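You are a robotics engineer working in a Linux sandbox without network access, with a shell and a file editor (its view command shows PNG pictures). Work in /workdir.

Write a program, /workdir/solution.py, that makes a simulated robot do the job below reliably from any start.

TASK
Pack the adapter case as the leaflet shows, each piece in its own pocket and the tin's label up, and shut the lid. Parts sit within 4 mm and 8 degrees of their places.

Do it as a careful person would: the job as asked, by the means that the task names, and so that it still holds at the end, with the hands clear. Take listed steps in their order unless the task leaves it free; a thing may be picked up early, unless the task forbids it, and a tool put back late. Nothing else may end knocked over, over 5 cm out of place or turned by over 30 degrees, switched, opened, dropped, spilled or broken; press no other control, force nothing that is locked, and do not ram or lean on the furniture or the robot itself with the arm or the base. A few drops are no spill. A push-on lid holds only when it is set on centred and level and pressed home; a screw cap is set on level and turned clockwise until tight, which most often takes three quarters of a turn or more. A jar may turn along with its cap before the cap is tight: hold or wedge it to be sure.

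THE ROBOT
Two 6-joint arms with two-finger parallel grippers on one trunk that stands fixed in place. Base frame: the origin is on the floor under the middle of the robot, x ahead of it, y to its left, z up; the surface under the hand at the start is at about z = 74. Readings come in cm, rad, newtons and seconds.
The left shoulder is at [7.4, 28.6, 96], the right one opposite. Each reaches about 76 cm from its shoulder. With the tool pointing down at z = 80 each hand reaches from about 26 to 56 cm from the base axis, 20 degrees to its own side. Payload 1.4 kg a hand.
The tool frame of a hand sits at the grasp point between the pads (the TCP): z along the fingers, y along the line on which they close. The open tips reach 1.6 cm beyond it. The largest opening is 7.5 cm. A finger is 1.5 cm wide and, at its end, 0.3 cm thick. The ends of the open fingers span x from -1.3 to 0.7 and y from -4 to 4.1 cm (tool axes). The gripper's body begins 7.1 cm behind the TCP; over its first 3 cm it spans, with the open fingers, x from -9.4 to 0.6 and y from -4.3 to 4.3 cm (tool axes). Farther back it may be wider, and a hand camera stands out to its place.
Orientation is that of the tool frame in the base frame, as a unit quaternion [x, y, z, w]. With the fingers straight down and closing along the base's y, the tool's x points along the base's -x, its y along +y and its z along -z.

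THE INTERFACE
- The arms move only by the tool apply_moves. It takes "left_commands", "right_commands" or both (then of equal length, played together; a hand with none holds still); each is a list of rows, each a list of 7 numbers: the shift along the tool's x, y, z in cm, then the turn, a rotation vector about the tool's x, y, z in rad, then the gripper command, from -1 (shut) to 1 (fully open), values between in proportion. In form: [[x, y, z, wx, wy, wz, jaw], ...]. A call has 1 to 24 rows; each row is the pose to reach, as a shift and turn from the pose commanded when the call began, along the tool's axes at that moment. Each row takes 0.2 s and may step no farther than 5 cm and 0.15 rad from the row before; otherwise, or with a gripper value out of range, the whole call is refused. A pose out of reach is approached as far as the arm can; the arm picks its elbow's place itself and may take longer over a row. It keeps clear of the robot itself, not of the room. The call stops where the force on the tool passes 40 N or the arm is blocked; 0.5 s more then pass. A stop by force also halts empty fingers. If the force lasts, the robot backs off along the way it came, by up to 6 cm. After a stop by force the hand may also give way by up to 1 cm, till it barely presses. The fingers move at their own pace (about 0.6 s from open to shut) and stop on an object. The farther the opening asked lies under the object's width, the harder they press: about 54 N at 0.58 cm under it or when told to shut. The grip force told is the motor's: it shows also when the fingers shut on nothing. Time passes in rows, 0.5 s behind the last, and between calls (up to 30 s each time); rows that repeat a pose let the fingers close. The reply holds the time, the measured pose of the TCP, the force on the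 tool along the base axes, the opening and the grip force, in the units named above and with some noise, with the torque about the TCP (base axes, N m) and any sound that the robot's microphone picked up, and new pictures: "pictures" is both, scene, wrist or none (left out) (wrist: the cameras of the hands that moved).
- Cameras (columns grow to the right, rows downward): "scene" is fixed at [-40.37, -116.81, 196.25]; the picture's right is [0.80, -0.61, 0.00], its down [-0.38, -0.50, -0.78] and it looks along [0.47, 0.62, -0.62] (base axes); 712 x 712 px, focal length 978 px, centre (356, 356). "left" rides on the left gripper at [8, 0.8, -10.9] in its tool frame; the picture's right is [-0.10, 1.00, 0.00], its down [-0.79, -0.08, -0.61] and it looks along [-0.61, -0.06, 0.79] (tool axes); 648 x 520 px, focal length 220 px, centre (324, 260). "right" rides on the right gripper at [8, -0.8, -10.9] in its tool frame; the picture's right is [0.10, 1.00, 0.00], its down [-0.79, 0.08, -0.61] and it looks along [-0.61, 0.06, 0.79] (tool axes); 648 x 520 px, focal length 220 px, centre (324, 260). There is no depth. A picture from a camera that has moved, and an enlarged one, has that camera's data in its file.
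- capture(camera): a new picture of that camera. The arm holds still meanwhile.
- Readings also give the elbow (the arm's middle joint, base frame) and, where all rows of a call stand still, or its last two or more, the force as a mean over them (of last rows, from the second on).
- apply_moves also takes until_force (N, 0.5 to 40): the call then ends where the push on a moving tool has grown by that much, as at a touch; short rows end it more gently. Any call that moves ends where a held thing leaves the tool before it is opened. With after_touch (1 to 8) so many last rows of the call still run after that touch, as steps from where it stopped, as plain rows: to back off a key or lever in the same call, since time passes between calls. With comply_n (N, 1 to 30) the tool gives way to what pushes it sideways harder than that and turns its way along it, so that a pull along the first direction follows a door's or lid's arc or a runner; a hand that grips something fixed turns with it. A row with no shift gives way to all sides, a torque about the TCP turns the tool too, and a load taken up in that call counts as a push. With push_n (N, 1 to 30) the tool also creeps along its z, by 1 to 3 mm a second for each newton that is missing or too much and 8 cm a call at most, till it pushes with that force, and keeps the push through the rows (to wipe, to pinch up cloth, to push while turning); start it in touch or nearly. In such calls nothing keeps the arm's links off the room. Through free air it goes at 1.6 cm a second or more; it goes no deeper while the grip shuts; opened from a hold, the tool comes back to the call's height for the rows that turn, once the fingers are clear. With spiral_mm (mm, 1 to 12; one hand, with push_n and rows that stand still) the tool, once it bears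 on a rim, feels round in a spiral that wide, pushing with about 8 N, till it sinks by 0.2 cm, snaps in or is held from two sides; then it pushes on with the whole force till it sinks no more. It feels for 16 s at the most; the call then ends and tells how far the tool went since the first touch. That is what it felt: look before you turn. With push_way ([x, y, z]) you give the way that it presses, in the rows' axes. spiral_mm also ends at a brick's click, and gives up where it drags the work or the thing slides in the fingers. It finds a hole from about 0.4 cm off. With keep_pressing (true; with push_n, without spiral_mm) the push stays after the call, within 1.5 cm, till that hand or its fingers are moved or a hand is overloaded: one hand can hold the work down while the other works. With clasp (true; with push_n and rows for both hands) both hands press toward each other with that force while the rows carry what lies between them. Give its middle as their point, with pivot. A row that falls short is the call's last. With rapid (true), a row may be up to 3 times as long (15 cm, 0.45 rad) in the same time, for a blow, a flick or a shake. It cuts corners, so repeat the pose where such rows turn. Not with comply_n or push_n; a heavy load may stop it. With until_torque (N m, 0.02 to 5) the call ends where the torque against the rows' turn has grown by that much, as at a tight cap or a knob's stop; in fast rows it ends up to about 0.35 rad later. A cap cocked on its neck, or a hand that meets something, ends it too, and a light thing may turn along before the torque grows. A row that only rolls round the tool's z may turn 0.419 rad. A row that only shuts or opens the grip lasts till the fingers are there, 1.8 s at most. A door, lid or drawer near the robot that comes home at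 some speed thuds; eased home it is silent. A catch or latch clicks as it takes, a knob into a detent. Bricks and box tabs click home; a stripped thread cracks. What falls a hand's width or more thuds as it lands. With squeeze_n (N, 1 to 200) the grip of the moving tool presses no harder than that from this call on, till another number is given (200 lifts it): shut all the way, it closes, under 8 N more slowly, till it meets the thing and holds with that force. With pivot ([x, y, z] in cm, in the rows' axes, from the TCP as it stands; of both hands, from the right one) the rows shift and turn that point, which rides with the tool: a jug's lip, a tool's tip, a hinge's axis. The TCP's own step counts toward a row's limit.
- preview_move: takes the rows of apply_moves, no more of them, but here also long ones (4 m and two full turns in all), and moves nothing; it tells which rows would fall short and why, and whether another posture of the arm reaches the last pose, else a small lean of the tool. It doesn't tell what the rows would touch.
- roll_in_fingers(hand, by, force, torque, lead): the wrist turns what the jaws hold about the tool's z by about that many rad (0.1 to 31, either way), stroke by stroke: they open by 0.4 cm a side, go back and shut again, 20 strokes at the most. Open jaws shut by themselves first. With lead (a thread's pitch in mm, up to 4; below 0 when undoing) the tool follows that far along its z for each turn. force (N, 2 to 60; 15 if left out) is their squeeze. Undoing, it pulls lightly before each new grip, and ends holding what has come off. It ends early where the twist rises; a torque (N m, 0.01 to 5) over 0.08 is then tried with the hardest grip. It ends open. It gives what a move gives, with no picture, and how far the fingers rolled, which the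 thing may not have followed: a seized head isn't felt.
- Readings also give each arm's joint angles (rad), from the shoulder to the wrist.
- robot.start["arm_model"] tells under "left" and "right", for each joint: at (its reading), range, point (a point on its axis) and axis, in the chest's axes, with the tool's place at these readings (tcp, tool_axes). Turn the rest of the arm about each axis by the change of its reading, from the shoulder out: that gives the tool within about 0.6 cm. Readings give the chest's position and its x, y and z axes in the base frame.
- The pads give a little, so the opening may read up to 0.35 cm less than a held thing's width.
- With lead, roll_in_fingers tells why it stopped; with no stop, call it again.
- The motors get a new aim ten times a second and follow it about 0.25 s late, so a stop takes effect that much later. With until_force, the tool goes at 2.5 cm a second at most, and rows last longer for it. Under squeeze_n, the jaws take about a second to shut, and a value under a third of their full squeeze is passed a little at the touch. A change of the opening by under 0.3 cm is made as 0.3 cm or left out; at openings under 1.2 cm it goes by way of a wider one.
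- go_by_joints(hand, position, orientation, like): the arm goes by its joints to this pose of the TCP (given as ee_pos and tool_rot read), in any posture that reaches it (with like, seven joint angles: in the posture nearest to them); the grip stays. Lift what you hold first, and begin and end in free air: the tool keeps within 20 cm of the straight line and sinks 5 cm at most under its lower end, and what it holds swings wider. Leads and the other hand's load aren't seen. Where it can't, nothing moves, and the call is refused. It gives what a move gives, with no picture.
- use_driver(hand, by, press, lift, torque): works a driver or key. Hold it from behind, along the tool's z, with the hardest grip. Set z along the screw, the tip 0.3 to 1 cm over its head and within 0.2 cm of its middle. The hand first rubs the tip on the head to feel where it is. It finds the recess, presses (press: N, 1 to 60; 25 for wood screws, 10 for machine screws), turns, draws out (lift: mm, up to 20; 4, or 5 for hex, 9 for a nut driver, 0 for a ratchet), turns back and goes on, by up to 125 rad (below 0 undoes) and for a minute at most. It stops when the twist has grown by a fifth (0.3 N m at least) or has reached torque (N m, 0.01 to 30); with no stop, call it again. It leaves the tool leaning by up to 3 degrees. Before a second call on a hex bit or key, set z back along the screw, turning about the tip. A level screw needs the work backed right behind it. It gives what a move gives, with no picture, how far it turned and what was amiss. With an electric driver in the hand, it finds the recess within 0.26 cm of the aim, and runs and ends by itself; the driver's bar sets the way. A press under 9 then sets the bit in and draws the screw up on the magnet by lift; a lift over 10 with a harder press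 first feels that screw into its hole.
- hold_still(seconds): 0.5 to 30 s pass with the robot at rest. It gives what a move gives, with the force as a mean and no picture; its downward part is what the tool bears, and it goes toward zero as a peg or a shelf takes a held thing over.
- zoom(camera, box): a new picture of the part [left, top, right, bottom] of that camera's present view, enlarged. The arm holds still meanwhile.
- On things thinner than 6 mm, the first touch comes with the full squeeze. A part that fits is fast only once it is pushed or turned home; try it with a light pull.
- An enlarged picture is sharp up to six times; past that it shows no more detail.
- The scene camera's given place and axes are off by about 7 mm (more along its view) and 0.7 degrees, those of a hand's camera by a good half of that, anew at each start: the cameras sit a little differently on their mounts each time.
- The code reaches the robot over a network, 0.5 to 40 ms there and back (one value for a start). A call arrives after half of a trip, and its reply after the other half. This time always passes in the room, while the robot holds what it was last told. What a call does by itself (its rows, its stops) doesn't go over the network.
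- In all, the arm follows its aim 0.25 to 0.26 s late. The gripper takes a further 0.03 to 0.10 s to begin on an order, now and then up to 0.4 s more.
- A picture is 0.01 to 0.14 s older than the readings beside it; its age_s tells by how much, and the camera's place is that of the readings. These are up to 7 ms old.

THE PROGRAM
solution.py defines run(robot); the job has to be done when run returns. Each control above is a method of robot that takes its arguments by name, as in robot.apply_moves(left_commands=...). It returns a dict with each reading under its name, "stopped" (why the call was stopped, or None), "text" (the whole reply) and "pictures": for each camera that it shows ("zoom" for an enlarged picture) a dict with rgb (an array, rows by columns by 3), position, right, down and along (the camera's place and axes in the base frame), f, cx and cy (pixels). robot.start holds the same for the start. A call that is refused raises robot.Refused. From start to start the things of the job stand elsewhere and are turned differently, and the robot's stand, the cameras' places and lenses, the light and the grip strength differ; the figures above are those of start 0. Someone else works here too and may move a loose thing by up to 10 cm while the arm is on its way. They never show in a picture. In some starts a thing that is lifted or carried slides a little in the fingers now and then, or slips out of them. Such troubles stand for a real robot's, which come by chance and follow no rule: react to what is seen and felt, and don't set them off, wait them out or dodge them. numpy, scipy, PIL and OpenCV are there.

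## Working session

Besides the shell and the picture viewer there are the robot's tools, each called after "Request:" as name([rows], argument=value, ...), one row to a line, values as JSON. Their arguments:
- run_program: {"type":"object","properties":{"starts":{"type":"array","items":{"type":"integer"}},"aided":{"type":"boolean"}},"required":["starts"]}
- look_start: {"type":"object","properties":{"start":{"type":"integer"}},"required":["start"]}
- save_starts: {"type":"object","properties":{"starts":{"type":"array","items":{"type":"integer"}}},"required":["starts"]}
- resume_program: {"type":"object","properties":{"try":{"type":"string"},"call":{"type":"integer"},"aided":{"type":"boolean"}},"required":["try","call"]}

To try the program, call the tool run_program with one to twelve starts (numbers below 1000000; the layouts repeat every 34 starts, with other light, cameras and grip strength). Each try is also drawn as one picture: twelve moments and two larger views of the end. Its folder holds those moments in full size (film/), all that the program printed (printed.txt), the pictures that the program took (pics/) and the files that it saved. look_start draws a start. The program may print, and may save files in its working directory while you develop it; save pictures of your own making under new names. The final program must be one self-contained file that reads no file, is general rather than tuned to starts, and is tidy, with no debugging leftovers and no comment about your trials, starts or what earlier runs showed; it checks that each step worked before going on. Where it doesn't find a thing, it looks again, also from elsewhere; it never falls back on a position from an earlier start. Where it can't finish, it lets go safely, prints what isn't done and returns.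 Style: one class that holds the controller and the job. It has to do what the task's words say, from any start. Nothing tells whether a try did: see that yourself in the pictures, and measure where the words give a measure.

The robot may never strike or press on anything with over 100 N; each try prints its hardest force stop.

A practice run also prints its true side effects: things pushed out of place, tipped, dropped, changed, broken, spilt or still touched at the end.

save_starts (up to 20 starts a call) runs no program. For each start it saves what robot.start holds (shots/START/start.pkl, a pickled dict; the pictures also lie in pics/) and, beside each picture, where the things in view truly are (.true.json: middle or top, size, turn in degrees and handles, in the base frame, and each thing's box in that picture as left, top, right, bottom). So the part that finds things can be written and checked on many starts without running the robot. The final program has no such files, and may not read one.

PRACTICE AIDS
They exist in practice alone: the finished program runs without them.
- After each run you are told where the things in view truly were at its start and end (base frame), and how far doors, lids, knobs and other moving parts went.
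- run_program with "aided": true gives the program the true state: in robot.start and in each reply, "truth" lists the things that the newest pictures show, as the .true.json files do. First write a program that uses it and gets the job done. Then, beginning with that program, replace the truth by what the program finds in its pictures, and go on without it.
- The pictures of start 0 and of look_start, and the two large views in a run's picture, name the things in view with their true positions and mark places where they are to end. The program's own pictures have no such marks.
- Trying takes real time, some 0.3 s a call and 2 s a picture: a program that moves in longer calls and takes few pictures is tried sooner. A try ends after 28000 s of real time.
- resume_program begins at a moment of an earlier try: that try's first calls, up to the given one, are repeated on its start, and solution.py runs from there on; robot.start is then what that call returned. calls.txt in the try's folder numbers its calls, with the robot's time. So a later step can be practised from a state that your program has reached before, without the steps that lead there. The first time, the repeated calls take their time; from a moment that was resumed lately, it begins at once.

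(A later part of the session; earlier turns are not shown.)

```bash
cd /workdir/dev; cat src/b_init.py src/c_move.py
```

```text
class Packer:
    """Controls the two arms and does the job."""

    def __init__(self, robot):
        self.robot = robot
        self.arms = []
        for index, (name, side) in enumerate((('left', -1), ('right', 1))):
            tool = self.read_tool(robot.start, name)
            q = arm_angles(side, tool)
            self.arms.append(Record(
                name=name, side=side, aim=tool, q=q, lag=np.zeros(6), home=q, home_point=tool[:3, 3],
                opening=robot.start[name + '_opening'], jaw=1.0, held=None, gain=1.0, case_views=0,
                mount=inv(tool) @ self.read_camera(robot.start['pictures'][name]),
                errors=slice(4 + 15 * index, 19 + 15 * index)))
        # The estimate: the case's x, y, z and yaw; then for each arm the errors of its joints,
        # of the tool's place in the starting posture, and of the camera's mount.
        self.estimate = np.r_[45, 0, TABLE, 0, np.zeros(30)]
        arm_spread = [0.015] * 3 + [0.04] * 3 + [0.4] * 3 + [0.35] * 3 + [0.007] * 3
        self.covariance = np.diag(np.r_[30, 30, 0.1, 3, arm_spread, arm_spread] ** 2)
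        self.case_known = False
        self.lid_angle = LID_OPEN
        self.leaflet = None
        self.pieces = [Record(name=name, colour=colour, radius=radius, bore=bore, height=height,
                              waist=waist, pocket=pocket, pose=None, seat=None)
                       for name, colour, radius, bore, height, waist, pocket in PIECES]

    # ---- What is known of the robot and the bench ----

    @staticmethod
    def read_tool(reply, name):
        pose = shift(reply[name + '_ee_pos'])
        pose[:3, :3] = Rotation.from_quat(reply[name + '_tool_rot']).as_matrix()
        return pose

    @staticmethod
    def read_camera(picture):
        pose = shift(picture['position'])
        axes = np.c_[picture['right'], picture['down'], picture['along']]
        pose[:3, :3] = Rotation.from_matrix(axes).as_matrix()
        return pose

    def errors(self, arm, estimate=None):
        """How far the arm's joints, its base and its camera's mount are off."""
        joints, point, mount = np.split((self.estimate if estimate is None else estimate)[arm.errors], [6, 9])
        return joints, arm.home_point + point - arm_frames(arm.side, arm.home + joints)[-1][:3, 3], mount

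    def frames(self, arm, q, estimate=None):
        """The true frames of the arm's links when its joints read q."""
        joints, base, _ = self.errors(arm, estimate)
        return [shift(base) @ frame for frame in arm_frames(arm.side, q + joints)]

    def solve(self, arm, tool):
        """The joint readings at which the tool truly has the given pose(s)."""
        joints, base, _ = self.errors(arm)
        return arm_angles(arm.side, shift(-base) @ tool) - joints

    def tool(self, arm):
        return self.frames(arm, arm.q)[-1]

    def mount(self, arm, estimate=None):
        """The camera's pose in the tool's frame."""
        return arm.mount @ to_pose(self.errors(arm, estimate)[2])

    def camera(self, view, estimate=None):
        return self.frames(view.arm, view.q, estimate)[-1] @ self.mount(view.arm, estimate)

    def case(self, estimate=None):
        estimate = self.estimate if estimate is None else estimate
        return shift(estimate[:3]) @ turn(2, estimate[3])

    def lid(self, angle=None):
        return self.case() @ shift(HINGE) @ turn(0, -(self.lid_angle if angle is None else angle))

    def place_of(self, piece):
        """The pose of a piece that lies on the bench or in the case, else None."""
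        return piece.pose if piece.seat is None else self.case() @ piece.seat

    def learn(self, misfit):
        """Blend a measurement, given as its misfit in standard deviations, into the estimate."""
        root = np.linalg.cholesky(self.covariance)
        result = least_squares(lambda step: np.r_[misfit(self.estimate + root @ step), step],
                               np.zeros(len(root)), method='lm')
        return (self.estimate + root @ result.x, root @ inv(result.jac.T @ result.jac) @ root.T,
                2 * result.cost)

    # ---- Keeping clear ----

    def balls(self, arm, q, opening, load=None):
        """Centres and radii of balls that cover the arm at joint angles q, and a load in its hand."""
        upper, fore, wrist, tool = self.frames(arm, q)
        hand = hand_balls(arm.side, opening)
        if load:
            rims = np.vstack([circle(10) * self.girth(load.piece) + [0, 0, z] for z in (0, load.piece.height)])
            hand = np.vstack([hand, np.c_[apply(load.pose, rims), np.zeros(20)]])
        parts = ((tool, hand), (upper, np.array([(0, 0, z, 4.0) for z in (12, 19, 26)])),
                 (fore, np.array([(-6, 0, z, 3.3) for z in (6, 10, 14, 18, 21)])),
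                 (wrist, np.array([(0, 0, -7.4, 4), (0, 0, -4, 3.7), (-3.5, 0, 0, 3.3), (-6, 0, 0, 3.3)])))
        return (np.concatenate([apply(frame, part[:, :3]) for frame, part in parts], -2),
                np.concatenate([part[:, 3] for _, part in parts]))

    @staticmethod
    def girth(piece):
        """The radius at the piece's widest; the adapters have a hexagon round their middle."""
        return 1.1 if piece.colour == 'brass' else piece.radius

    def clearance(self, arm, q, opening, skip=None, load=None, lid=True, alone=False, surfaces=True):
        """For each row of joint angles, the room to spare between the arm and all known things.

        Left out on request: the piece skip, the lid, the other arm (alone), and how close the very
        tips of the fingers come to bench and case, short of touching them (surfaces).
        """
        points, radii = self.balls(arm, q, opening, load)
        gap = points[..., 2] - TABLE
        if self.case_known:
            gap = np.minimum(gap, box_gap(points, self.case(), (-11.5, -7.5, 0), (11.5, 7.5, RIM - 0.2)))
        if not surfaces:
            gap += 2 * (gap > radii + 0.05) * (radii < 0.3)
        gap = np.minimum(gap, box_gap(points, np.eye(4), *SHELF_BOX) - 1)
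        if self.leaflet is not None:
            gap = np.minimum(gap, box_gap(points, self.leaflet, *LEAFLET_BOX) - 1)
        if self.case_known and lid:
            gap = np.minimum(gap, self.lid_gap(points, self.lid()))
        low = points[..., 2] - radii < TABLE + 8
        near, nearest = points[low], gap[low]
        for piece in self.pieces:
            pose = self.place_of(piece)
            if piece is not skip and pose is not None:
                doubt = 0.3 if piece.seat is None else 0
                nearest = np.minimum(nearest, cylinder_gap(near, pose, self.girth(piece), piece.height) - doubt)
        gap[low] = nearest
        room = (gap - radii - np.where(radii < 0.4, 0.1, 0.5)).min(-1)
        if alone:
            return room
        other = self.other(arm)
        centres, sizes = self.balls(other, other.q, other.opening)
        large, mine = sizes > 1.5, radii > 1.1
        apart = norm(points[..., mine, None, :] - centres[large], axis=-1) - sizes[large] - radii[mine, None]
        return np.minimum(room, apart.min((-1, -2)) - 3)

    @staticmethod
    def lid_gap(points, lid):
        return np.minimum(box_gap(points, lid, *LID_BOX),
                          box_gap(points, lid, (-7.8, -15.6, -1.3), (7.8, -15.0, 1.2)))

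    def other(self, arm):
        return self.arms[arm is self.arms[0]]

    def route(self, arm, goal):
        """The shortest free path found to the joint angles goal, as a list of joint angles, or None."""
        start = arm.q
        opening = arm.opening if arm.held else (arm.jaw + 1) / 2 * MAX_OPENING
        room = self.clearance(arm, np.array([start, goal]), opening, load=arm.held)

        def lifted(q):
            tool = self.frames(arm, q)[-1]
            poses = [shift(0, 0, up) @ tool @ shift(0, 0, -back)
                     for up in (0, 2, 4, 7, 11, 16, 21) for back in (0, 5, 11)][1:]
            options = self.solve(arm, np.array(poses))
            options = options[within_limits(options)]
            return [q] + list(options[self.clearance(arm, options, opening, load=arm.held) > 0])

        def length(path):
            tools = arm_frames(arm.side, np.array(path))[-1]
            return norm(np.diff(tools[:, :3, 3], axis=0), axis=1) + 14 * norm(np.diff(path, axis=0), axis=1)

        def free(path):
            along = np.r_[0, np.cumsum(length(path) + 1e-6)]
            at = np.linspace(0, along[-1], int(along[-1] / 1.5) + 3)
            q = np.array([np.interp(at, along, joint) for joint in np.transpose(path)]).T
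            need = np.minimum(room[0] - 0.25 + 0.06 * at, room[1] - 0.25 + 0.06 * at[::-1])
            return all((self.clearance(arm, q[part], opening, load=arm.held) > np.minimum(need[part], 1.3)).all()
                       for part in (slice(2, None, 5), slice(None)))

        ends = [(first, last) for first in lifted(start) for last in lifted(goal)]
        paths = [[start, first, last, goal] for first, last in ends]
        headings = np.linspace(start[0], goal[0], 5)[1:-1]
        paths += [[start, first, np.r_[heading, 0.1, 1.45, 1.35, np.pi / 2, (start[5] + goal[5]) / 2], last, goal]
                  for first, last in ends[::3] for heading in headings]
        return next((path for path in sorted(paths, key=lambda path: length(path).sum()) if free(path)), None)

    # ---- Moving ----

    def send(self, arm, poses, **options):
        """Command these poses as the rows of one call. False if the call was stopped."""
        rows = [[*map(float, row), arm.jaw] for row in to_vector(inv(arm.aim) @ np.array(poses))]
        reply = self.robot.apply_moves(**{arm.name + '_commands': rows}, **options)
        arm.q = arm_angles(arm.side, self.read_tool(reply, arm.name))
        arm.opening = reply[arm.name + '_opening']
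        if reply['stopped']:
            arm.aim = arm_frames(arm.side, arm.q + arm.lag)[-1]
        else:
            arm.aim = poses[-1]
            arm.lag = arm_angles(arm.side, arm.aim) - arm.q
        return not reply['stopped']

    def follow(self, arm, path, step=4.0, **options):
        """Pass through the joint angles of path, easing in and out, at most step cm a row."""
        offset = arm_angles(arm.side, arm.aim) - path[0]
        q = np.vstack([np.linspace(a, b, 40) for a, b in zip(path, path[1:])]) + offset
        tools = arm_frames(arm.side, q)[-1]
        moves = to_vector(inv(tools[:-1]) @ tools[1:])
        cost = np.maximum(norm(moves[:, :3], axis=1) / step, norm(moves[:, 3:], axis=1) / 0.12)
        along = np.r_[0, np.cumsum(cost + 1e-9)]
        calls = int(along[-1] / 15) + 1
        time = np.linspace(0, 1, int(1.5 * along[-1] / calls) + 2)[1:]
        for call in range(calls):
            at = (call + time**2 * (3 - 2 * time)) * along[-1] / calls
            rows = np.array([np.interp(at, along, joint) for joint in q.T]).T
            if not self.send(arm, arm_frames(arm.side, rows)[-1], **options):
                return False
        return True

    def glide(self, arm, pose, step=1.0, **options):
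        """A short, straight move of the tool."""
        goal = np.clip(self.solve(arm, pose), JOINT_LOW - 0.06, JOINT_HIGH + 0.06)
        return self.follow(arm, [arm.q, goal], step, **options)

    def travel(self, arm, pose):
        """Take the tool to pose by a free path. False if there is none or the move was stopped."""
        path = self.route(arm, self.solve(arm, pose))
        return path is not None and self.follow(arm, path)

    def set_opening(self, arm, opening, **options):
        arm.jaw = float(np.clip(2 * opening / MAX_OPENING - 1, -1, 1))
        return self.send(arm, [arm.aim], **options)

    def park(self, arm):
        """Fold the arm out to its own side, clear of the bench and of the other arm."""
        pose = shift(26, -44 * arm.side, 100) @ pointing_down(-0.6 * arm.side, 0)
        return norm(self.tool(arm)[:3, 3] - pose[:3, 3]) < 4 or self.travel(arm, pose)

    def engage(self, arm, pose):
        """Take the tool to pose, with the other arm out of the way."""
        return self.park(self.other(arm)) and self.travel(arm, pose)
```

```bash
cd /workdir/dev; cat src/d_see.py src/e_case.py
```

```text
    # ---- Pictures ----

    def shoot(self, arm, boxes):
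        """A view made of enlarged parts of the hand camera's picture that lie side by side."""
        pictures = [self.robot.zoom(camera=arm.name, box=[int(edge) for edge in box])['pictures']['zoom']
                    for box in boxes]
        first = pictures[0]
        arm.q = arm_angles(arm.side, self.read_camera(first) @ inv(arm.mount))
        return self.develop(arm, [picture['rgb'] for picture in pictures], first['f'],
                            np.array([first['cx'], first['cy']]) - 0.5)

    @staticmethod
    def develop(arm, tiles, f, centre):
        """A view of these tiles, with exposure and colour cast evened out by the green mat."""
        tiles = [cv2.GaussianBlur(tile.astype(np.float32) / 255, (0, 0), 0.8) for tile in tiles]
        for left, right in zip(tiles, tiles[1:]):
            right *= np.median((left[:, -1] + 0.01) / (right[:, 0] + 0.01))
        rgb = np.hstack(tiles)
        few = rgb[::4, ::4].reshape(-1, 3)
        mat = few[(few[:, 1] > 1.15 * few[:, 0]) & (few[:, 1] > 1.08 * few[:, 2]) & (few[:, 1] > 0.3)]
        if len(mat) > 0.1 * len(few):
            arm.gain = (MAT_COLOUR / np.median(mat, 0)).astype(np.float32)
        return Record(arm=arm, q=arm.q, opening=arm.opening, f=f, centre=centre, shape=rgb.shape[:2],
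                      maps=colour_maps(rgb * arm.gain))

    def look_wide(self, arm):
        """A view of the upper half of the picture; the gripper fills the lower one."""
        height, width = self.robot.start['pictures'][arm.name]['rgb'].shape[:2]
        return self.shoot(arm, [(left, 0, left + width // 2, height // 2) for left in (0, width // 2)])

    def look_at(self, arm, point, reach, tag='', piece=None):
        """A view that takes in everything within reach of a point."""
        lens = self.robot.start['pictures'][arm.name]
        size = np.array(lens['rgb'].shape[1::-1])
        x, y, z = apply(inv(self.tool(arm) @ self.mount(arm)), [point])[0]
        z = max(z, 1.0)
        box = size * np.clip(2 * reach * lens['f'] / z / size[1], 1 / 6, 1 / 1.5)
        corner = np.clip(np.array([x, y]) / z * lens['f'] + (lens['cx'], lens['cy']) - box / 2, 0, size - box)
        self.tag = tag, piece and piece.name
        return self.shoot(arm, [np.r_[corner, corner + box]])

    @staticmethod
    def project(view, pose, points):
        """Pixels of points given in a frame whose pose in the camera's frame is pose."""
        seen = apply(pose, points)
        return seen[..., :2] / np.maximum(seen[..., 2:], 0.5) * view.f + view.centre

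    def open_sight(self, view, lid=True, pieces=()):
        """A mask of the picture: 1 where neither gripper nor lid nor one of these pieces is in the way."""
        arm = view.arm
        from_tool, from_base = inv(self.mount(arm)), inv(self.camera(view))
        finger = np.array([(x, view.opening / 2 + y, z) for z, back, thick in ((1.7, -0.7, 0.4), (-5, -9.4, 2.6))
                           for x in (0.7, back) for y in (-0.05, thick)])
        solids = [(from_tool, finger), (from_tool, finger * [1, -1, 1]),
                  (from_tool, corners((-9.4, -4.6, -9), (0.8, 4.6, -5)))]
        if lid and self.case_known:
            solids.append((from_base @ self.lid(), corners((-11.7, -15.7, -0.3), (11.7, 0, 3.9))))
        for piece in pieces:
            held = arm.held and arm.held.piece is piece
            if held or self.place_of(piece) is not None:
                rims = np.vstack([circle(16) * (self.girth(piece) + 0.15) + [0, 0, z] for z in (0, piece.height + 0.1)])
                solids.append((from_tool @ arm.held.pose if held else from_base @ self.place_of(piece), rims))
        mask = np.zeros(view.shape, np.float32)
        mask[2:-2, 2:-2] = 1
        for pose, points in solids:
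            if apply(pose, points)[:, 2].max() > 1:
                cv2.fillConvexPoly(mask, cv2.convexHull(self.project(view, pose, points).astype(np.int32)), 0)
        return mask

    def fit_outline(self, view, guess, outline, widths, spread, sight):
        """Refine guess, a thing's pose in the camera's frame, till its outline lies on the picture's edges.

        outline(eye) lists the edges that show from there, widths are how far (cm) they are sought in
        each round, and spread is how far the guess may be off along and about each axis.
        """
        step, across = np.zeros(6), np.linspace(-1, 1, 25)
        for width in widths:
            pose = guess @ to_pose(step * spread)
            edges = outline(inv(pose)[:3, 3])
            points, outward, tangent = (np.vstack([getattr(part, key) for part in edges])
                                        for key in ('points', 'outward', 'tangent'))
            pixels = self.project(view, pose, points)
            normal = unit(self.project(view, pose, points + 0.01 * tangent) - pixels)[:, ::-1] * [1, -1]
            normal *= np.sign(((self.project(view, pose, points + 0.01 * outward) - pixels) * normal).sum(1))[:, None]
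            reach = np.maximum(width * view.f / np.maximum(apply(pose, points)[:, 2], 1), 2.5)[:, None]
            probes = pixels[:, None] + (reach * across)[..., None] * normal[:, None]
            half = (np.maximum(reach / 12, 1) * normal)[:, None]
            cuts = np.cumsum([len(part.points) for part in edges])[:-1]
            fall = np.vstack([self.fall(view, part.contrast, inner, outer) for part, inner, outer
                              in zip(edges, np.split(probes - half, cuts), np.split(probes + half, cuts))])
            rows, best = np.arange(len(points)), (fall * (1 - 0.4 * across**2)).argmax(1).clip(1, 23)
            before, peak, after = (fall[rows, best + k] for k in (-1, 0, 1))
            offset = across[best] + np.clip((before - after) / (before - 2 * peak + after - 1e-9) / 2, -1, 1) / 12
            shown = sample(sight, probes[:, [8, 12, 16]]).min(1) > 0.9
            found = shown & (peak > 0.035) & (abs(offset) < 0.9)
            goal = (pixels + reach * offset[:, None] * normal)[found]

            def miss(step):
                off = self.project(view, guess @ to_pose(step * spread), points[found]) - goal
                return 5 * (off * normal[found]).sum(1) / reach[found, 0]

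            def misfit(step):
                off = miss(step)
                return np.r_[0.5 * np.sign(off) * np.sqrt(np.log1p(off**2)), step]

            result = least_squares(misfit, step, method='lm', xtol=1e-4, ftol=1e-4)
            step = result.x
        matched = (abs(miss(step)) < 1.8).sum()
        return Record(pose=guess @ to_pose(step * spread), matched=matched, share=matched / max(shown.sum(), 1),
                      covariance=inv(result.jac.T @ result.jac) * np.outer(spread, spread))

    @staticmethod
    def fall(view, contrast, inner, outer):
        return sample(view.maps[contrast], inner) - sample(view.maps[contrast], outer)

    # ---- Finding the case, and learning the robot's errors from it ----

    def empty_pockets(self):
        filled = {piece.pocket for piece in self.pieces if piece.seat is not None}
        return [pocket for index, pocket in enumerate(POCKETS) if index not in filled]

    def case_outline(self, eye):
        """The edges of the yellow floors, the coloured dots and the blue walls, seen from eye."""
        edges = []
        for x, y, radius, floor in self.empty_pockets():
            out = circle(int(16 + 10 * radius))
            rims = ((floor, radius), (FOAM - CHAMFER, radius), (FOAM, radius + CHAMFER))
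            for z, size in rims:
                points, shown = [x, y, z] + size * out, np.ones(len(out), bool)
                for other_z, other_size in rims:
                    if other_z != z:
                        crossing = points + (eye - points) * (other_z - z) / (eye[2] - z)
                        shown &= norm(crossing[:, :2] - [x, y], axis=1) < other_size - 0.1 * (floor in (z, other_z))
                edges.append(edge('yellowness', points[shown], out[shown]))
        for x in POCKETS[2:6, 0]:
            edges.append(edge('brightness', [x, DOT_ROW, FOAM] + DOT_RADIUS * circle(20), circle(20)))
        for out in circle(4).round():
            along, distance = np.cross([0, 0, 1], out), abs(out[:2]) @ INNER_WALLS
            extent = abs(along[:2]) @ INNER_WALLS - 1
            points = out * distance + np.outer(np.arange(-extent, extent, 0.5), along)
            if abs(eye @ out - distance) > 0.5:
                edges.append(edge('blueness', points + [0, 0, FOAM if eye @ out < distance else RIM], -out))
        return edges

    def flatten(self, view, colours, height, lid):
        """The view's colour maps as a plan of the bench at this height; 0 where nothing shows."""
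        pixels = self.project(view, inv(self.camera(view)), BENCH + [0, 0, height])
        sight = self.open_sight(view, lid)
        return cv2.GaussianBlur(np.dstack([sample(view.maps[name] * sight, pixels) for name in colours]), (0, 0), 1)

    def spot_case(self, view):
        """The case's rough pose in a view, with a score."""
        def pattern(local):
            beyond = (abs(local) - INNER_WALLS).max(-1)
            weights = np.zeros(beyond.shape + (4,))
            weights[beyond < 1.8] = 0, -0.6, 0, 0.2
            weights[beyond < 0.6] = -1, 0, 1.5, -0.3
            weights[beyond < 0] = -0.7, 0.6, -0.5, -1
            for pockets, weight in ((POCKETS, 0), (self.empty_pockets(), (2, 0, -1, -1))):
                for pocket in pockets:
                    weights[norm(local - pocket[:2], axis=-1) < pocket[2]] = weight
            return weights

        yaws = self.estimate[3] + np.radians(np.arange(-40, 41, 5) if self.case_known else np.arange(0, 360, 6))
        return slide(self.flatten(view, ('yellow', 'dark', 'blue', 'green'), FOAM, False), pattern, 14.5, yaws)

    def sight_case(self, view):
        """The case's pose in the camera's frame, or None. What is seen goes into the estimate."""
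        from_base = inv(self.camera(view))
        sight = self.open_sight(view, pieces=self.pieces)
        fit = None
        if view.arm.case_views >= 2:
            fit = self.fit_outline(view, from_base @ self.case(), self.case_outline, (0.9, 0.6, 0.35, 0.2, 0.12),
                                   np.array([0.8, 0.8, 0.4, 0.012, 0.012, 0.05]), sight)
        if fit is None or fit.matched < 50 or fit.share < 0.65:
            spot = self.spot_case(view)
            if spot.score < 0.22:
                return None
            fit = self.fit_outline(view, from_base @ spot.pose, self.case_outline, (1.6, 1.2, 0.9, 0.6, 0.35, 0.2, 0.12),
                                   np.array([2, 2, 2, 0.07, 0.07, 0.1]),
                                   self.open_sight(view, lid=False, pieces=[view.arm.held.piece] if view.arm.held else []))
            if fit.matched < 90 or fit.share < 0.65:
                return None
        self.note_case(view, fit)
        return fit.pose

    def note_case(self, view, fit):
        """Learn from a fit of the case. One that is far from the estimate means that the case was moved."""
        wrist = (inv(self.mount(view.arm) @ fit.pose) @ [0, 0, -16, 1])[:3]
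        play = np.diag([0.12] * 3 + [0.005] * 3)
        play[:3, 3:] = np.cross(wrist, play[3:, 3:]).T
        weight = inv(np.linalg.cholesky(fit.covariance + play @ play.T))

        def misfit(estimate):
            return weight @ to_vector(inv(self.camera(view, estimate) @ fit.pose) @ self.case(estimate))

        outcome = self.learn(misfit) if self.case_known else None
        if outcome is None or outcome[2] > 45:
            seen, free = self.camera(view) @ fit.pose, [0, 1, 3]
            self.estimate[free] = seen[0, 3], seen[1, 3], np.arctan2(seen[1, 0], seen[0, 0])
            self.covariance[free, :] = self.covariance[:, free] = 0
            self.covariance[free, free] = 100, 100, 1
            outcome = self.learn(misfit)
        self.estimate, self.covariance, _ = outcome
        self.case_known = True
        view.arm.case_views += 1

    def sight_fingertips(self, views):
        """Learn how the camera sits on the hand from where the tips show in views with one opening."""
        view, arm = views[0], views[0].arm
        brightest = np.max([other.maps['brightness'] for other in views], 0)
        tips = np.array([(0.7, sign * (view.opening / 2 + 0.15), FINGERTIP - 0.3) for sign in (-1, 1)])
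        _, blobs = cv2.connectedComponents((brightest < 0.36).astype(np.uint8))
        seen = []
        for column, _ in self.project(view, inv(arm.mount), tips):
            rows, columns = np.nonzero(np.isin(blobs, blobs[-1, blobs[-1] > 0]))
            near = abs(columns - column) < 0.14 * view.f
            if not near.any():
                return
            top = near & (rows < rows[near].min() + 4)
            seen.append((columns[top].mean(), rows[near].min() - 0.5))
        estimate, covariance, misfit = self.learn(
            lambda estimate: (self.project(view, inv(self.mount(arm, estimate)), tips) - seen).ravel() / 0.7)
        if misfit < 40:
            self.estimate, self.covariance = estimate, covariance
        return misfit
```

```bash
cd /workdir/dev; cat src/f_pieces.py src/g_survey.py
```

```text
    # ---- Finding the leaflet and the pieces ----

    def find_leaflet(self, views):
        """The leaflet's board, known by the line where its white foot meets the green mat."""
        def pattern(local):
            along, behind = abs(local[..., 0]), local[..., 1]
            weights = np.where((along < 21) & (behind > 0), 1.0, -1.0) * (abs(behind) < 2) * (along < 24)
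            return np.dstack([weights, -weights])

        plans = sum(self.flatten(view, ('white', 'green'), 0, True) for view in views)
        plans[BENCH[..., 0] < 42] = 0
        spot = slide(plans / (plans.sum(-1, keepdims=True) + 0.3), pattern, 24, np.radians(np.arange(-135, -44, 1.5)))
        if spot.score > 0.3:
            self.leaflet = spot.pose @ turn(0, -LEAFLET_LEAN)
        return spot.score

    def probes(self, piece):
        """Points that show a piece's colour and points just beyond it, about its middle, seen from +x +z."""
        top, ring = piece.height / 2, circle(12)
        if piece.colour == 'white':
            return (ring * (piece.radius + piece.bore) / 2 + [0, 0, top],
                    np.vstack([ring * (piece.radius + 0.45), ring * (piece.bore - 0.45)]) + [0, 0, top])
        if piece.colour == 'orange':
            return ring * (piece.radius - 0.7) + [0, 0, top], ring * (piece.radius + 0.3) + [0, 0, top]
        front = ring[[-2, -1, 0, 1, 2]] * (piece.radius - 0.15)
        inside = [front + [0, 0, z * top] for z in (-0.8, 0, 0.8)] + [ring[3:10] * (piece.radius - 0.2) + [0, 0, top]]
        around = ring * (piece.radius + 0.5)
        return np.vstack(inside), np.vstack([around[np.r_[-3:4]] - [0, 0, top], around[3:10] + [0, 0, top]])

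    def likeness(self, view, sight, piece, middles, axis):
        """How well the view shows the piece at each of these middles, and how much it could tell there."""
        camera = self.camera(view)
        from_base, colour = inv(camera), view.maps[piece.colour]
        inside, outside = self.probes(piece)
        toward = camera[:3, 3] - middles
        pixels = self.project(view, from_base, middles + axis * piece.height / 2)
        weight = sample(sight, pixels) * (view.f / 14 / norm(toward, axis=1)).clip(0, 1.5) ** 2
        size = max(int(2.2 * piece.radius * view.f / norm(toward, axis=1).min()), 3)
        near = (weight > 0) & (sample(cv2.blur(colour, (size, size)), pixels) > 0.03)
        ends = np.where((toward[near] @ axis)[:, None] < 0, -axis, axis)
        turned = np.swapaxes(frame_along(ends, toward[near]), 1, 2)

        def share(image, points):
            where = self.project(view, from_base, middles[near, None] + points @ turned)
            shown = sample(sight, where)
            return (sample(image, where) * shown).sum(1) / (shown.sum(1) + 0.5), shown.mean(1)

        score = np.zeros(len(middles))
        own, shown = share(colour, inside)
        score[near] = own * (0.75 + 0.25 * share(view.maps['green'], outside)[0]) - share(colour, outside)[0]
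        weight[near] *= shown**2
        return score, weight

    def spot_piece(self, views, piece, around=None, reach=0.0):
        """The place on the bench that looks most like the piece standing there, with a score."""
        cell = 0.3 if around is None else min(0.3, reach / 15)
        low, high = ((15, -54), (80, 60)) if around is None else (around[:2] - reach, around[:2] + reach)
        grid = np.stack(np.meshgrid(*map(np.arange, low, high, (cell, cell)), [TABLE + piece.height / 2],
                                    indexing='ij'), -1)[:, :, 0]
        middles = grid.reshape(-1, 3)
        free = box_gap(middles, self.case(), (-11.5, -7.5, 0), (11.5, 7.5, 9)) > piece.radius - 0.7
        for other in self.pieces:
            if other is not piece and other.pose is not None:
                free &= cylinder_gap(middles, other.pose, other.radius, other.height + 1) > max(piece.radius - 0.7, 1.2)
        sharp, wide, total = np.zeros((3,) + grid.shape[:2])
        for view in views:
            score, weight = (part.reshape(total.shape) for part in
                             self.likeness(view, self.open_sight(view), piece, middles, np.array([0., 0, 1])))
            sharp += weight * score
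            wide += weight * cv2.dilate(score, np.ones((4, 4)))
            total += weight
        scores = np.where(free.reshape(total.shape), (wide + 0.1 * sharp) / (1.1 * total + 0.15), -1)
        at = np.unravel_index(scores.argmax(), scores.shape)
        return Record(score=scores[at], pose=shift(*grid[at][:2], TABLE))

    def piece_outline(self, piece, eye):
        """The edges of a piece's own colour, seen from eye."""
        out, top = circle(48), [0, 0, piece.height]
        if piece.colour == 'white':
            return [edge('white', out * piece.radius + top, out), edge('white', out * piece.bore + top, -out)]
        if piece.colour == 'orange':
            return [edge('orange', out * 2.3 + top, out)]
        near = out[:, :2] @ eye[:2] > piece.radius
        edges = [edge(piece.colour, out[~near] * piece.radius + top, out[~near]),
                 edge(piece.colour, out[near] * piece.radius, out[near])]
        if near.any():
            heights = np.linspace(0.2, piece.height - 0.2, 20)
            heights = heights[abs(heights - piece.height / 2) > 0.9] if piece.colour == 'brass' else heights
            for side in (-1, 1):
                angle = np.arctan2(eye[1], eye[0]) + side * np.arccos(piece.radius / norm(eye[:2]))
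                normal = np.array([np.cos(angle), np.sin(angle), 0])
                edges.append(edge(piece.colour, normal * piece.radius + np.outer(heights, [0, 0, 1]), normal, [0, 0, 1]))
        return edges

    def fit_piece(self, view, piece, guess, widths, spread):
        """Fit a piece's pose in the camera's frame."""
        sight = self.open_sight(view, lid=False)
        return self.fit_outline(view, guess, lambda eye: self.piece_outline(piece, eye), widths, np.array(spread), sight)

    def sight_piece(self, view, piece, reach):
        """Look for a standing piece within reach of where it was, and note its exact place."""
        spot = self.spot_piece([view], piece, piece.pose[:3, 3], reach)
        if spot.score < 0.3:
            return False
        camera = self.camera(view)
        fit = self.fit_piece(view, piece, inv(camera) @ spot.pose, (0.6, 0.4, 0.2, 0.1), (1, 1, 0.3, 0.005, 0.005, 1e-4))
        if fit.share < 0.4:
            return False
        piece.pose = camera @ fit.pose
        return True

    # ---- Looking round ----

    def bench_points(self, around=None, reach=0.0):
        """Points on the bench beside the case where a piece might stand."""
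        points = BENCH[::5, ::5].reshape(-1, 3) + [0, 0, 2]
        wanted = (abs(points[:, 0] - 47) < 30) & (abs(points[:, 1] - 3) < 54)
        if around is not None:
            wanted &= norm(points[:, :2] - around[:2], axis=1) < reach
        return points[wanted & (box_gap(points, self.case(), (-11.5, -7.5, 0), (11.5, 7.5, 9)) > 0.5)]

    def in_sight(self, cameras, points):
        """How well each camera pose shows each point: 0 outside a wide view or behind the lid."""
        x, y, z = np.moveaxis(apply(inv(cameras), points), -1, 0)
        shown = (abs(x) < 1.3 * z) & (y > -1.08 * z) & (y < -0.12 * z)
        lid, (low, high) = inv(self.lid()), np.array(LID_BOX) + [[-1], [1]]
        start, end = apply(lid, cameras[..., None, :3, 3]), apply(lid, points)
        bounds = np.sort([(bound - start) / (end - start + 1e-9) for bound in (low, high)], 0)
        behind = np.maximum(bounds[0].max(-1), 0) < np.minimum(bounds[1].min(-1), 0.95)
        return (shown & ~behind) * ramp(np.sqrt(x * x + y * y + z * z), 70, 30)

    def look_toward(self, arms, points, earlier=()):
        """Take a wide view from the high pose that shows the points best, unlike the earlier views."""
        grid = np.meshgrid(np.arange(24, 72, 5), np.arange(-48, 54, 6), np.radians(np.arange(-150, 151, 30)),
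                           np.radians([-15, 0, 15, 30]))
        x, y, yaw, tilt = (axis.ravel() for axis in grid)
        poses = shift(np.c_[x, y, 0 * x + 96]) @ pointing_down(yaw, tilt)
        points = points[::len(points) // 150 + 1]
        options = []
        for arm in arms:
            q = self.solve(arm, poses)
            ok = within_limits(q) & ((x < 52) | (self.leaflet is not None))
            merit = self.in_sight(poses[ok] @ self.mount(arm), points).mean(-1)
            for view in earlier:
                if view.arm is arm:
                    merit *= 0.3 + 0.7 * ramp(norm(q[ok] - view.q, axis=1), 0, 1.3)
            options += [(merit[i], arm, q[ok][i]) for i in np.argsort(-merit)[:40] if merit[i] > 0.01]
        for _, arm, q in sorted(options, key=lambda option: -option[0]):
            if self.clearance(arm, q, arm.opening, alone=True) > 2 and self.engage(arm, self.frames(arm, q)[-1]):
                return self.look_wide(arm)
        return None

    def survey(self):
        """Look over the bench with both hands, calibrate them on the case and find everything."""
        views = []
        for arm in self.arms:
            self.park(arm)
        for arm in self.arms:
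            for x, y, yaw, tilt in ((34, 36, 10, 0), (46, 26, -10, 30), (47, 7, -30, 22), (33, 6, -10, 0)):
                pose = shift(x, -y * arm.side, 99) @ pointing_down(np.radians(-yaw * arm.side), np.radians(tilt))
                if self.engage(arm, pose):
                    views.append(self.look_wide(arm))
            self.sight_fingertips([view for view in views if view.arm is arm])
        useful = [view for view in sorted(views, key=lambda view: -self.spot_case(view).score)
                  if self.sight_case(view) is not None]
        if not self.case_known:
            raise RuntimeError('the case was not found')
        self.find_leaflet(views)
        for arm in self.arms[::-1]:
            for _ in range(4):
                view = arm.case_views < 3 and self.look_toward([arm], apply(self.case(), np.c_[POCKETS[:, :2], [FOAM] * 9]), useful)
                if view:
                    self.sight_case(view)
                    useful.append(view)
                    views.append(view)
        self.find_leaflet(views)
        self.find_pieces(self.pieces, views)

    def find_pieces(self, pieces, views, around=None, reach=0.0):
        """Place the pieces from these views, adding views of what is still hidden while some are missing."""
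        hidden = self.bench_points(around, reach)
        for _ in range(8):
            for piece in pieces:
                piece.pose = None
            for piece in pieces:
                spot = self.spot_piece(views, piece, around, reach)
                piece.pose = spot.pose if spot.score > 0.45 else None
            if all(piece.pose is not None for piece in pieces):
                return True
            for view in views:
                hidden = hidden[self.in_sight(self.camera(view), hidden) < 0.5]
            near = hidden[norm(hidden - self.lid()[:3, 3], axis=1) < 20]
            view = len(hidden) and self.look_toward(self.arms, near if len(near) > 6 else hidden, views)
            if not view:
                break
            views.append(view)
        return False
```

```bash
cd /workdir/dev; cat src/h_plan.py src/i_act.py src/j_job.py src/z_tail.py; cat hook_log.py; cat lg.py
```

```text
    # ---- Planning ----

    def pocket_pose(self, piece, height=None):
        """The pose, in the case's frame, of a piece in its pocket or at some height above the case's foot."""
        x, y, _, floor = POCKETS[piece.pocket]
        return shift(x, y, floor if height is None else height)

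    def mouth(self, piece):
        """The height of the rim that a piece has to pass: the foam's, or for a hub its ring's."""
        rings = [other for other in self.pieces if other.pocket == piece.pocket and other.radius > piece.radius]
        return POCKETS[piece.pocket, 3] + rings[0].height if rings else FOAM

    @staticmethod
    def grips(piece):
        """Poses of the tool in a piece's frame, one for each tilt."""
        return shift(0, 0, piece.waist) @ pointing_down(0 * TILTS, TILTS) @ shift(0, 0, -0.8)

    def stances(self, arm, piece, pose, grips, opening, lifts):
        """For each grip the best tool pose round the axis of the piece at pose, and its merit (-inf: none).

        The hand has to be clear and within reach there and when raised by each of the lifts.
        """
        tools = pose @ turn(2, SPINS) @ grips[:, None]
        room, spare = np.full(tools.shape[:2], 1.0), np.full(tools.shape[:2], 0.25)
        for lift in lifts:
            q = self.solve(arm, shift(0, 0, lift) @ tools)
            spare = np.minimum(spare, np.minimum(q - JOINT_LOW, JOINT_HIGH - q).min(-1))
        for lift in lifts:
            ok = (spare > 0) & (room > 0)
            q = self.solve(arm, shift(0, 0, lift) @ tools[ok])
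            room[ok] = np.minimum(room[ok], self.clearance(arm, q, opening, skip=piece, alone=True, surfaces=False))
        eyes, target = (tools @ self.mount(arm))[..., None, :3, 3], apply(pose, [0, 0, piece.height / 2])
        sight = self.lid_gap(eyes + (target - eyes) * np.linspace(0, 0.8, 8)[:, None], self.lid()).min(-1)
        twist = abs(self.solve(arm, tools)[..., 4:] - [np.pi / 2, 0]).sum(-1)
        merit = np.where((spare > 0) & (room > 0) & (sight > 0.5),
                         2 * np.sqrt(abs(room)) + 4 * spare + 0.2 * sight.clip(0, 3) - 0.2 * twist, -np.inf)
        best = merit.argmax(1)
        return merit.max(1), tools[np.arange(len(grips)), best]

    def at_bench(self, arm, piece, pose, grips):
        return self.stances(arm, piece, pose, grips, min(2 * piece.radius + 1.5, MAX_OPENING), (0, STAND_OFF / 2, STAND_OFF))

    def at_pocket(self, arm, piece, grips):
        pose = self.case() @ self.pocket_pose(piece, self.release_height(piece))
        return self.stances(arm, piece, pose, grips, 2 * piece.radius + 0.5, (0, 1.5, STAND_OFF))

    def release_height(self, piece):
        """How low a piece can be held in its pocket with the fingertips still clear."""
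        return max(POCKETS[piece.pocket, 3] + 0.15, max(self.mouth(piece), RIM - 0.15) + 1.1 - piece.waist)

    def resting_places(self, piece, near):
        """Poses on free parts of the bench in front of the robot, the nearest first."""
        points = np.array([(x, y, TABLE) for x in range(26, 56, 5) for y in range(-30, 31, 5)], float)
        room = np.minimum(box_gap(points, self.case(), (-11.5, -7.5, -1), (11.5, 15, 9)), 6)
        for other in self.pieces:
            if other is not piece and other.pose is not None:
                room = np.minimum(room, norm(points - other.pose[:3, 3], axis=1) - other.radius)
        points = points[room > piece.radius + 2.5]
        return shift(points[np.argsort(norm(points - near, axis=1))])

    def plan_pick(self, piece):
        """The arm and tool pose to take a piece with, bound for its pocket or else for a better place."""
        grips = self.grips(piece)
        picks = [self.at_bench(arm, piece, piece.pose, grips) for arm in self.arms]
        merit = np.array([pick[0] for pick in picks]) - 1.2 * abs(TILTS)
        if np.isinf(merit).all():
            return None
        places = np.array([self.at_pocket(arm, piece, grips)[0] for arm in self.arms])
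        total = merit + places
        for spot in self.resting_places(piece, piece.pose[:3, 3])[:25]:
            if np.isfinite(total).any():
                break
            there = np.array([self.at_bench(arm, piece, spot, grips)[0] for arm in self.arms])
            total = merit + there + (there + places).max()
        if np.isinf(total).all():
            return None
        index, grip = np.unravel_index(total.argmax(), total.shape)
        return Record(arm=self.arms[index], tool=picks[index][1][grip])

    # ---- Picking and placing ----

    def pick(self, piece, plan):
        """Take a piece up. False if it is not in the hand afterwards."""
        arm, planned = plan.arm, piece.pose[:3, 3]
        self.set_opening(arm, min(2 * piece.radius + 1.5, MAX_OPENING))
        if not self.engage(arm, shift(0, 0, STAND_OFF) @ plan.tool):
            return False
        raised = STAND_OFF
        for _ in range(6):
            view = self.look_at(arm, apply(piece.pose, [[0, 0, piece.height / 2]])[0], piece.radius + 3, 'pick', piece)
            if not self.sight_piece(view, piece, 2.5):
                piece.lost = True
                break
            goal = shift(piece.pose[:3, 3] - planned) @ plan.tool
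            off = goal[:3, 3] - self.tool(arm)[:3, 3]
            if raised == 0 and norm(off) < 0.22:
                return self.grasp(arm, piece)
            raised = 0 if norm(off[:2]) < 0.5 else STAND_OFF
            if not self.glide(arm, shift(0, 0, raised) @ goal):
                break
        self.glide(arm, shift(0, 0, STAND_OFF - raised) @ self.tool(arm))
        return False

    def grasp(self, arm, piece):
        """Shut the fingers on the piece between them and lift it."""
        self.set_opening(arm, 0, squeeze_n=SQUEEZE)
        if abs(arm.opening - 2 * piece.radius + 0.1) > 0.45:
            self.set_opening(arm, min(2 * piece.radius + 1.5, MAX_OPENING))
            self.glide(arm, shift(0, 0, STAND_OFF) @ self.tool(arm))
            return False
        pose = inv(self.tool(arm)) @ piece.pose
        pose[:3, :3] = frame_along(unit(pose[:3, 2] * [1, 0, 1]), [0, 1, 0]) @ turn(2, np.pi / 2)[:3, :3]
        pose[1, 3] = 0
        arm.held, piece.pose = Record(piece=piece, pose=pose), None
        self.sight_held(self.look_at(arm, apply(self.tool(arm) @ pose, [[0, 0, piece.height / 2]])[0], piece.radius + 3, 'shut', piece))
        return self.glide(arm, shift(0, 0, STAND_OFF) @ self.tool(arm))

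    def sight_held(self, view):
        """Note how the piece sits in the hand."""
        held, mount = view.arm.held, self.mount(view.arm)
        fit = self.fit_piece(view, held.piece, inv(mount) @ held.pose, (0.4, 0.2, 0.1), (0.2, 0.1, 0.2, 0.005, 0.02, 1e-4))
        if fit.share < 0.4:
            return False
        held.pose = mount @ fit.pose
        return True

    def place(self, arm):
        """Put the piece in the hand into its pocket."""
        piece = arm.held.piece
        merit, tools = self.at_pocket(arm, piece, inv(arm.held.pose)[None])
        if np.isinf(merit[0]):
            return self.set_down(arm)
        if not self.engage(arm, shift(0, 0, STAND_OFF) @ tools[0]):
            return False
        low, mouth = self.release_height(piece), self.mouth(piece)
        for _ in range(10):
            view = self.look_at(arm, (self.case() @ self.pocket_pose(piece, FOAM + 1))[:3, 3], 7.5, 'place', piece)
            case = self.sight_case(view)
            if case is None or not self.sight_held(view):
                return False
            now = inv(case) @ inv(self.mount(arm)) @ arm.held.pose
            off, height = norm(now[:2, 3] - POCKETS[piece.pocket, :2]), now[2, 3]
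            self.log('servo', piece.name, (now[:2, 3] - POCKETS[piece.pocket, :2]).round(2), height.round(2), np.degrees(np.arccos(now[2, 2])).round(1))
            if height < min(low + 0.25, mouth - 0.35):
                return self.release(arm, piece)
            goal = self.pocket_pose(piece, low if off < 0.1 and height < mouth + 0.9 else mouth + 0.45)
            goal[:3, :3] = frame_along(np.array([0, 0, 1.0]), now[:3, 0])
            if not self.glide(arm, self.tool(arm) @ arm.held.pose @ inv(now) @ goal @ inv(arm.held.pose), 0.6):
                return False
        return False

    def release(self, arm, piece):
        """Let the piece go in its pocket and rise."""
        piece.seat, arm.held = self.pocket_pose(piece), None
        widths = np.minimum(2 * piece.radius + np.array([1.2, 0.8, 0.5]), MAX_OPENING)
        self.set_opening(arm, next((width for width in widths if self.clearance(arm, arm.q, width, skip=piece, surfaces=False) > 0.1), widths[-1]))
        self.glide(arm, shift(0, 0, STAND_OFF) @ self.tool(arm))
        view = self.look_at(arm, (self.case() @ self.pocket_pose(piece, FOAM + 1))[:3, 3], 7.5, 'after', piece)
        return True

    def set_down(self, arm):
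        """Stand the piece in the hand on a free spot from which it can be taken to its pocket."""
        piece, grips = arm.held.piece, self.grips(arm.held.piece)
        places = np.array([self.at_pocket(either, piece, grips)[0] for either in self.arms])
        for spot in self.resting_places(piece, self.tool(arm)[:3, 3]):
            merit, tools = self.at_bench(arm, piece, spot, inv(arm.held.pose)[None])
            if np.isinf(merit[0]):
                continue
            again = np.array([self.at_bench(either, piece, spot, grips)[0] for either in self.arms])
            if np.isfinite(again + places).any() and self.engage(arm, shift(0, 0, STAND_OFF) @ tools[0]):
                self.glide(arm, shift(0, 0, -0.1) @ tools[0], 0.6)
                piece.pose, arm.held = spot, None
                self.set_opening(arm, min(2 * piece.radius + 1.5, MAX_OPENING))
                return self.glide(arm, shift(0, 0, STAND_OFF) @ self.tool(arm))
        return False

    def run(self):
        self.survey()
        for piece in self.pieces:
            for _ in range(3):
                plan = piece.pose is not None and self.plan_pick(piece)
                if plan and self.pick(piece, plan):
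                    self.place(plan.arm)
                    if plan.arm.held:
                        print('stuck with', piece.name)
                        return
                if piece.seat is not None or not plan:
                    break
        print([piece.name for piece in self.pieces if piece.seat is None])


def run(robot):
    Packer(robot).run()

    # dev logging
    tag=('wide',None)
    def log(self,*a):
        with open('trace.txt','a') as f: print(*a,file=f)
    def dev_wrap(self):
        import pickle,copy,time
        self.devlog=[];rb=self.robot;me=self
        class Spy:
            start=rb.start;Refused=rb.Refused
            def __getattr__(s,n):
                def call(**k):
                    r=getattr(rb,n)(**k)
                    if 'truth' in r: me.truth=r['truth']
                    if n=='zoom': me.raws.append(r['pictures']['zoom']['rgb'])
                    if n!='zoom' and 'time_s' in r:
                        me.now=r['time_s']
                        x=[l for l in r['text'].split('\n') if l and not l.startswith(('left_','right_','chest','time','truth','left joints allow','right joints allow'))]
                        if x or r['stopped']: me.log('   !!',r['time_s'],n,r['stopped'],x)
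                    return r
                return call
        self.robot=Spy();self.truth=None;self.now=0
        shoot=self.shoot
        def sh(arm,boxes):
            self.raws=[];v=shoot(arm,boxes)
            if len(boxes)==2: self.tag=('wide',None)
            self.devlog.append(dict(tag=self.tag[0],piece=self.tag[1],arm=arm.name,mount=arm.mount,home=(arm.home,arm.home_point),q=v.q,opening=v.opening,png=cv2.imencode('.jpg',np.hstack(self.raws),[1,98,cv2.IMWRITE_JPEG_SAMPLING_FACTOR,cv2.IMWRITE_JPEG_SAMPLING_FACTOR_444])[1],f=v.f,centre=v.centre,gain=arm.gain,
               est=self.estimate.copy(),cov=self.covariance.copy(),pieces=copy.deepcopy(self.pieces),held=arm.held and (arm.held.piece.name,arm.held.pose.copy()),truth=self.truth,leaflet=self.leaflet,lid=self.lid_angle,time=self.now,known=self.case_known))
            self.log('  view',len(self.devlog)-1,self.tag,arm.name,self.now);return v
        self.shoot=sh
        for n in ('pick','place','set_down','plan_pick','grasp','release','engage','sight_piece','sight_held','sight_case','find_pieces','find_leaflet','sight_fingertips','route','shut_lid','swing_lid','make_room','drag_case','search','sight_lid','check_seat','fit_piece','spot_piece'):
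            if hasattr(self,n):
                def w(n=n,f=getattr(self,n)):
                    def g(*a,**k):
                        t=time.time();r=f(*a,**k)
                        nm=[x.name for x in a if hasattr(x,'name')]
                        if n=='plan_pick' and r: s=(r.arm.name,'tilt %.0f'%np.degrees(np.arccos(-r.tool[2,2])),r.tool[:3,3].round(1))
                        elif n=='fit_piece': s='%d %.2f'%(r.matched,r.share)
                        elif n=='spot_piece': s='%.2f %s'%(r.score,r.pose[:3,3].round(1))
                        elif n in('sight_case','route'): s=r is not None
                        else: s=r
                        if not(n in('engage','route','sight_case','sight_held','sight_piece') and s is True): self.log('  ',n,nm,s,'%.1fs'%(time.time()-t))
                        return r
                    return g
                setattr(self,n,w())
    def dev_run(self):
        import pickle,traceback
        self.dev_wrap()
        try: self.run()
        except Exception: print(traceback.format_exc())
        pickle.dump(self.devlog,open('log.pkl','wb'))
from off import *
import sys,copy
def openrun(run):
    run=glob.glob(f'../runs/{run}*')[0] if '/' not in run else run
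    s=int(run.split('start')[1]);L=pickle.load(open(run+'/log.pkl','rb'));return s,L
def restore(s,d):
    P=Packer(R(start=pickle.load(open(f'../shots/{s%34}/start.pkl','rb'))));P.log=lambda *a:None
    arm=P.arms[d['arm']=='right'];arm.mount=d['mount'];arm.home,arm.home_point=d['home'];arm.q=d['q'];arm.opening=d['opening'];arm.gain=d['gain']
    P.estimate=d['est'].copy();P.covariance=d['cov'].copy();P.leaflet=d['leaflet'];P.lid_angle=d['lid'];P.case_known=d['known'];arm.case_views=3*d['known']
    for p,o in zip(P.pieces,d['pieces']): p.pose,p.seat=copy.deepcopy((o.pose,o.seat))
    by={p.name:p for p in P.pieces}
    if d['held']: arm.held=R(piece=by[d['held'][0]],pose=d['held'][1].copy())
    raw=cv2.imdecode(d['png'],1);v=P.develop(arm,np.split(raw,raw.shape[1]//648,1),d['f'],d['centre']);v.raw=raw
    return P,v,by.get(d['piece'])
def draw(P,v,im,pose,outline,col=(0,0,255)):
    for e in outline(inv(pose)[:3,3]):
        for u in P.project(v,pose,e.points):
            if abs(u).max()<5000: cv2.circle(im,tuple(np.round(u).astype(int)),2,col,-1)
def show(items,cols=4,size=(432,347),out='m0.png',over=True):
    ims=[];lab=[]
    for run,ks in items:
        s,L=openrun(run)
        for k in ks:
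            d=L[k];P,v,p=restore(s,d);im=v.raw[...,::-1].copy();fb=inv(P.camera(v))
            if over:
                if P.case_known: draw(P,v,im,fb@P.case(),P.case_outline,(255,0,255))
                for q in P.pieces:
                    pose=inv(P.mount(v.arm))@v.arm.held.pose if v.arm.held and v.arm.held.piece is q else None if P.place_of(q) is None else fb@P.place_of(q)
                    if pose is not None and (q is p or p is None): draw(P,v,im,pose,lambda e:P.piece_outline(q,e))
            ims.append(im);lab.append(f"{s}:{k} {d['tag']} {d['piece']}")
    mont(ims,cols,out,size,lab)
if __name__=='__main__':
    a=sys.argv[1:];kw={}
    if a[0]=='-n': kw['over']=False;a=a[1:]
    if a[0]=='-w': kw.update(cols=2,size=(864,347));a=a[1:]
    if a[0]=='-b': kw.update(cols=3,size=(600,481));a=a[1:]
    show([(r,eval('np.r_['+k+']')) for r,k in zip(a[::2],a[1::2])],**kw)
```

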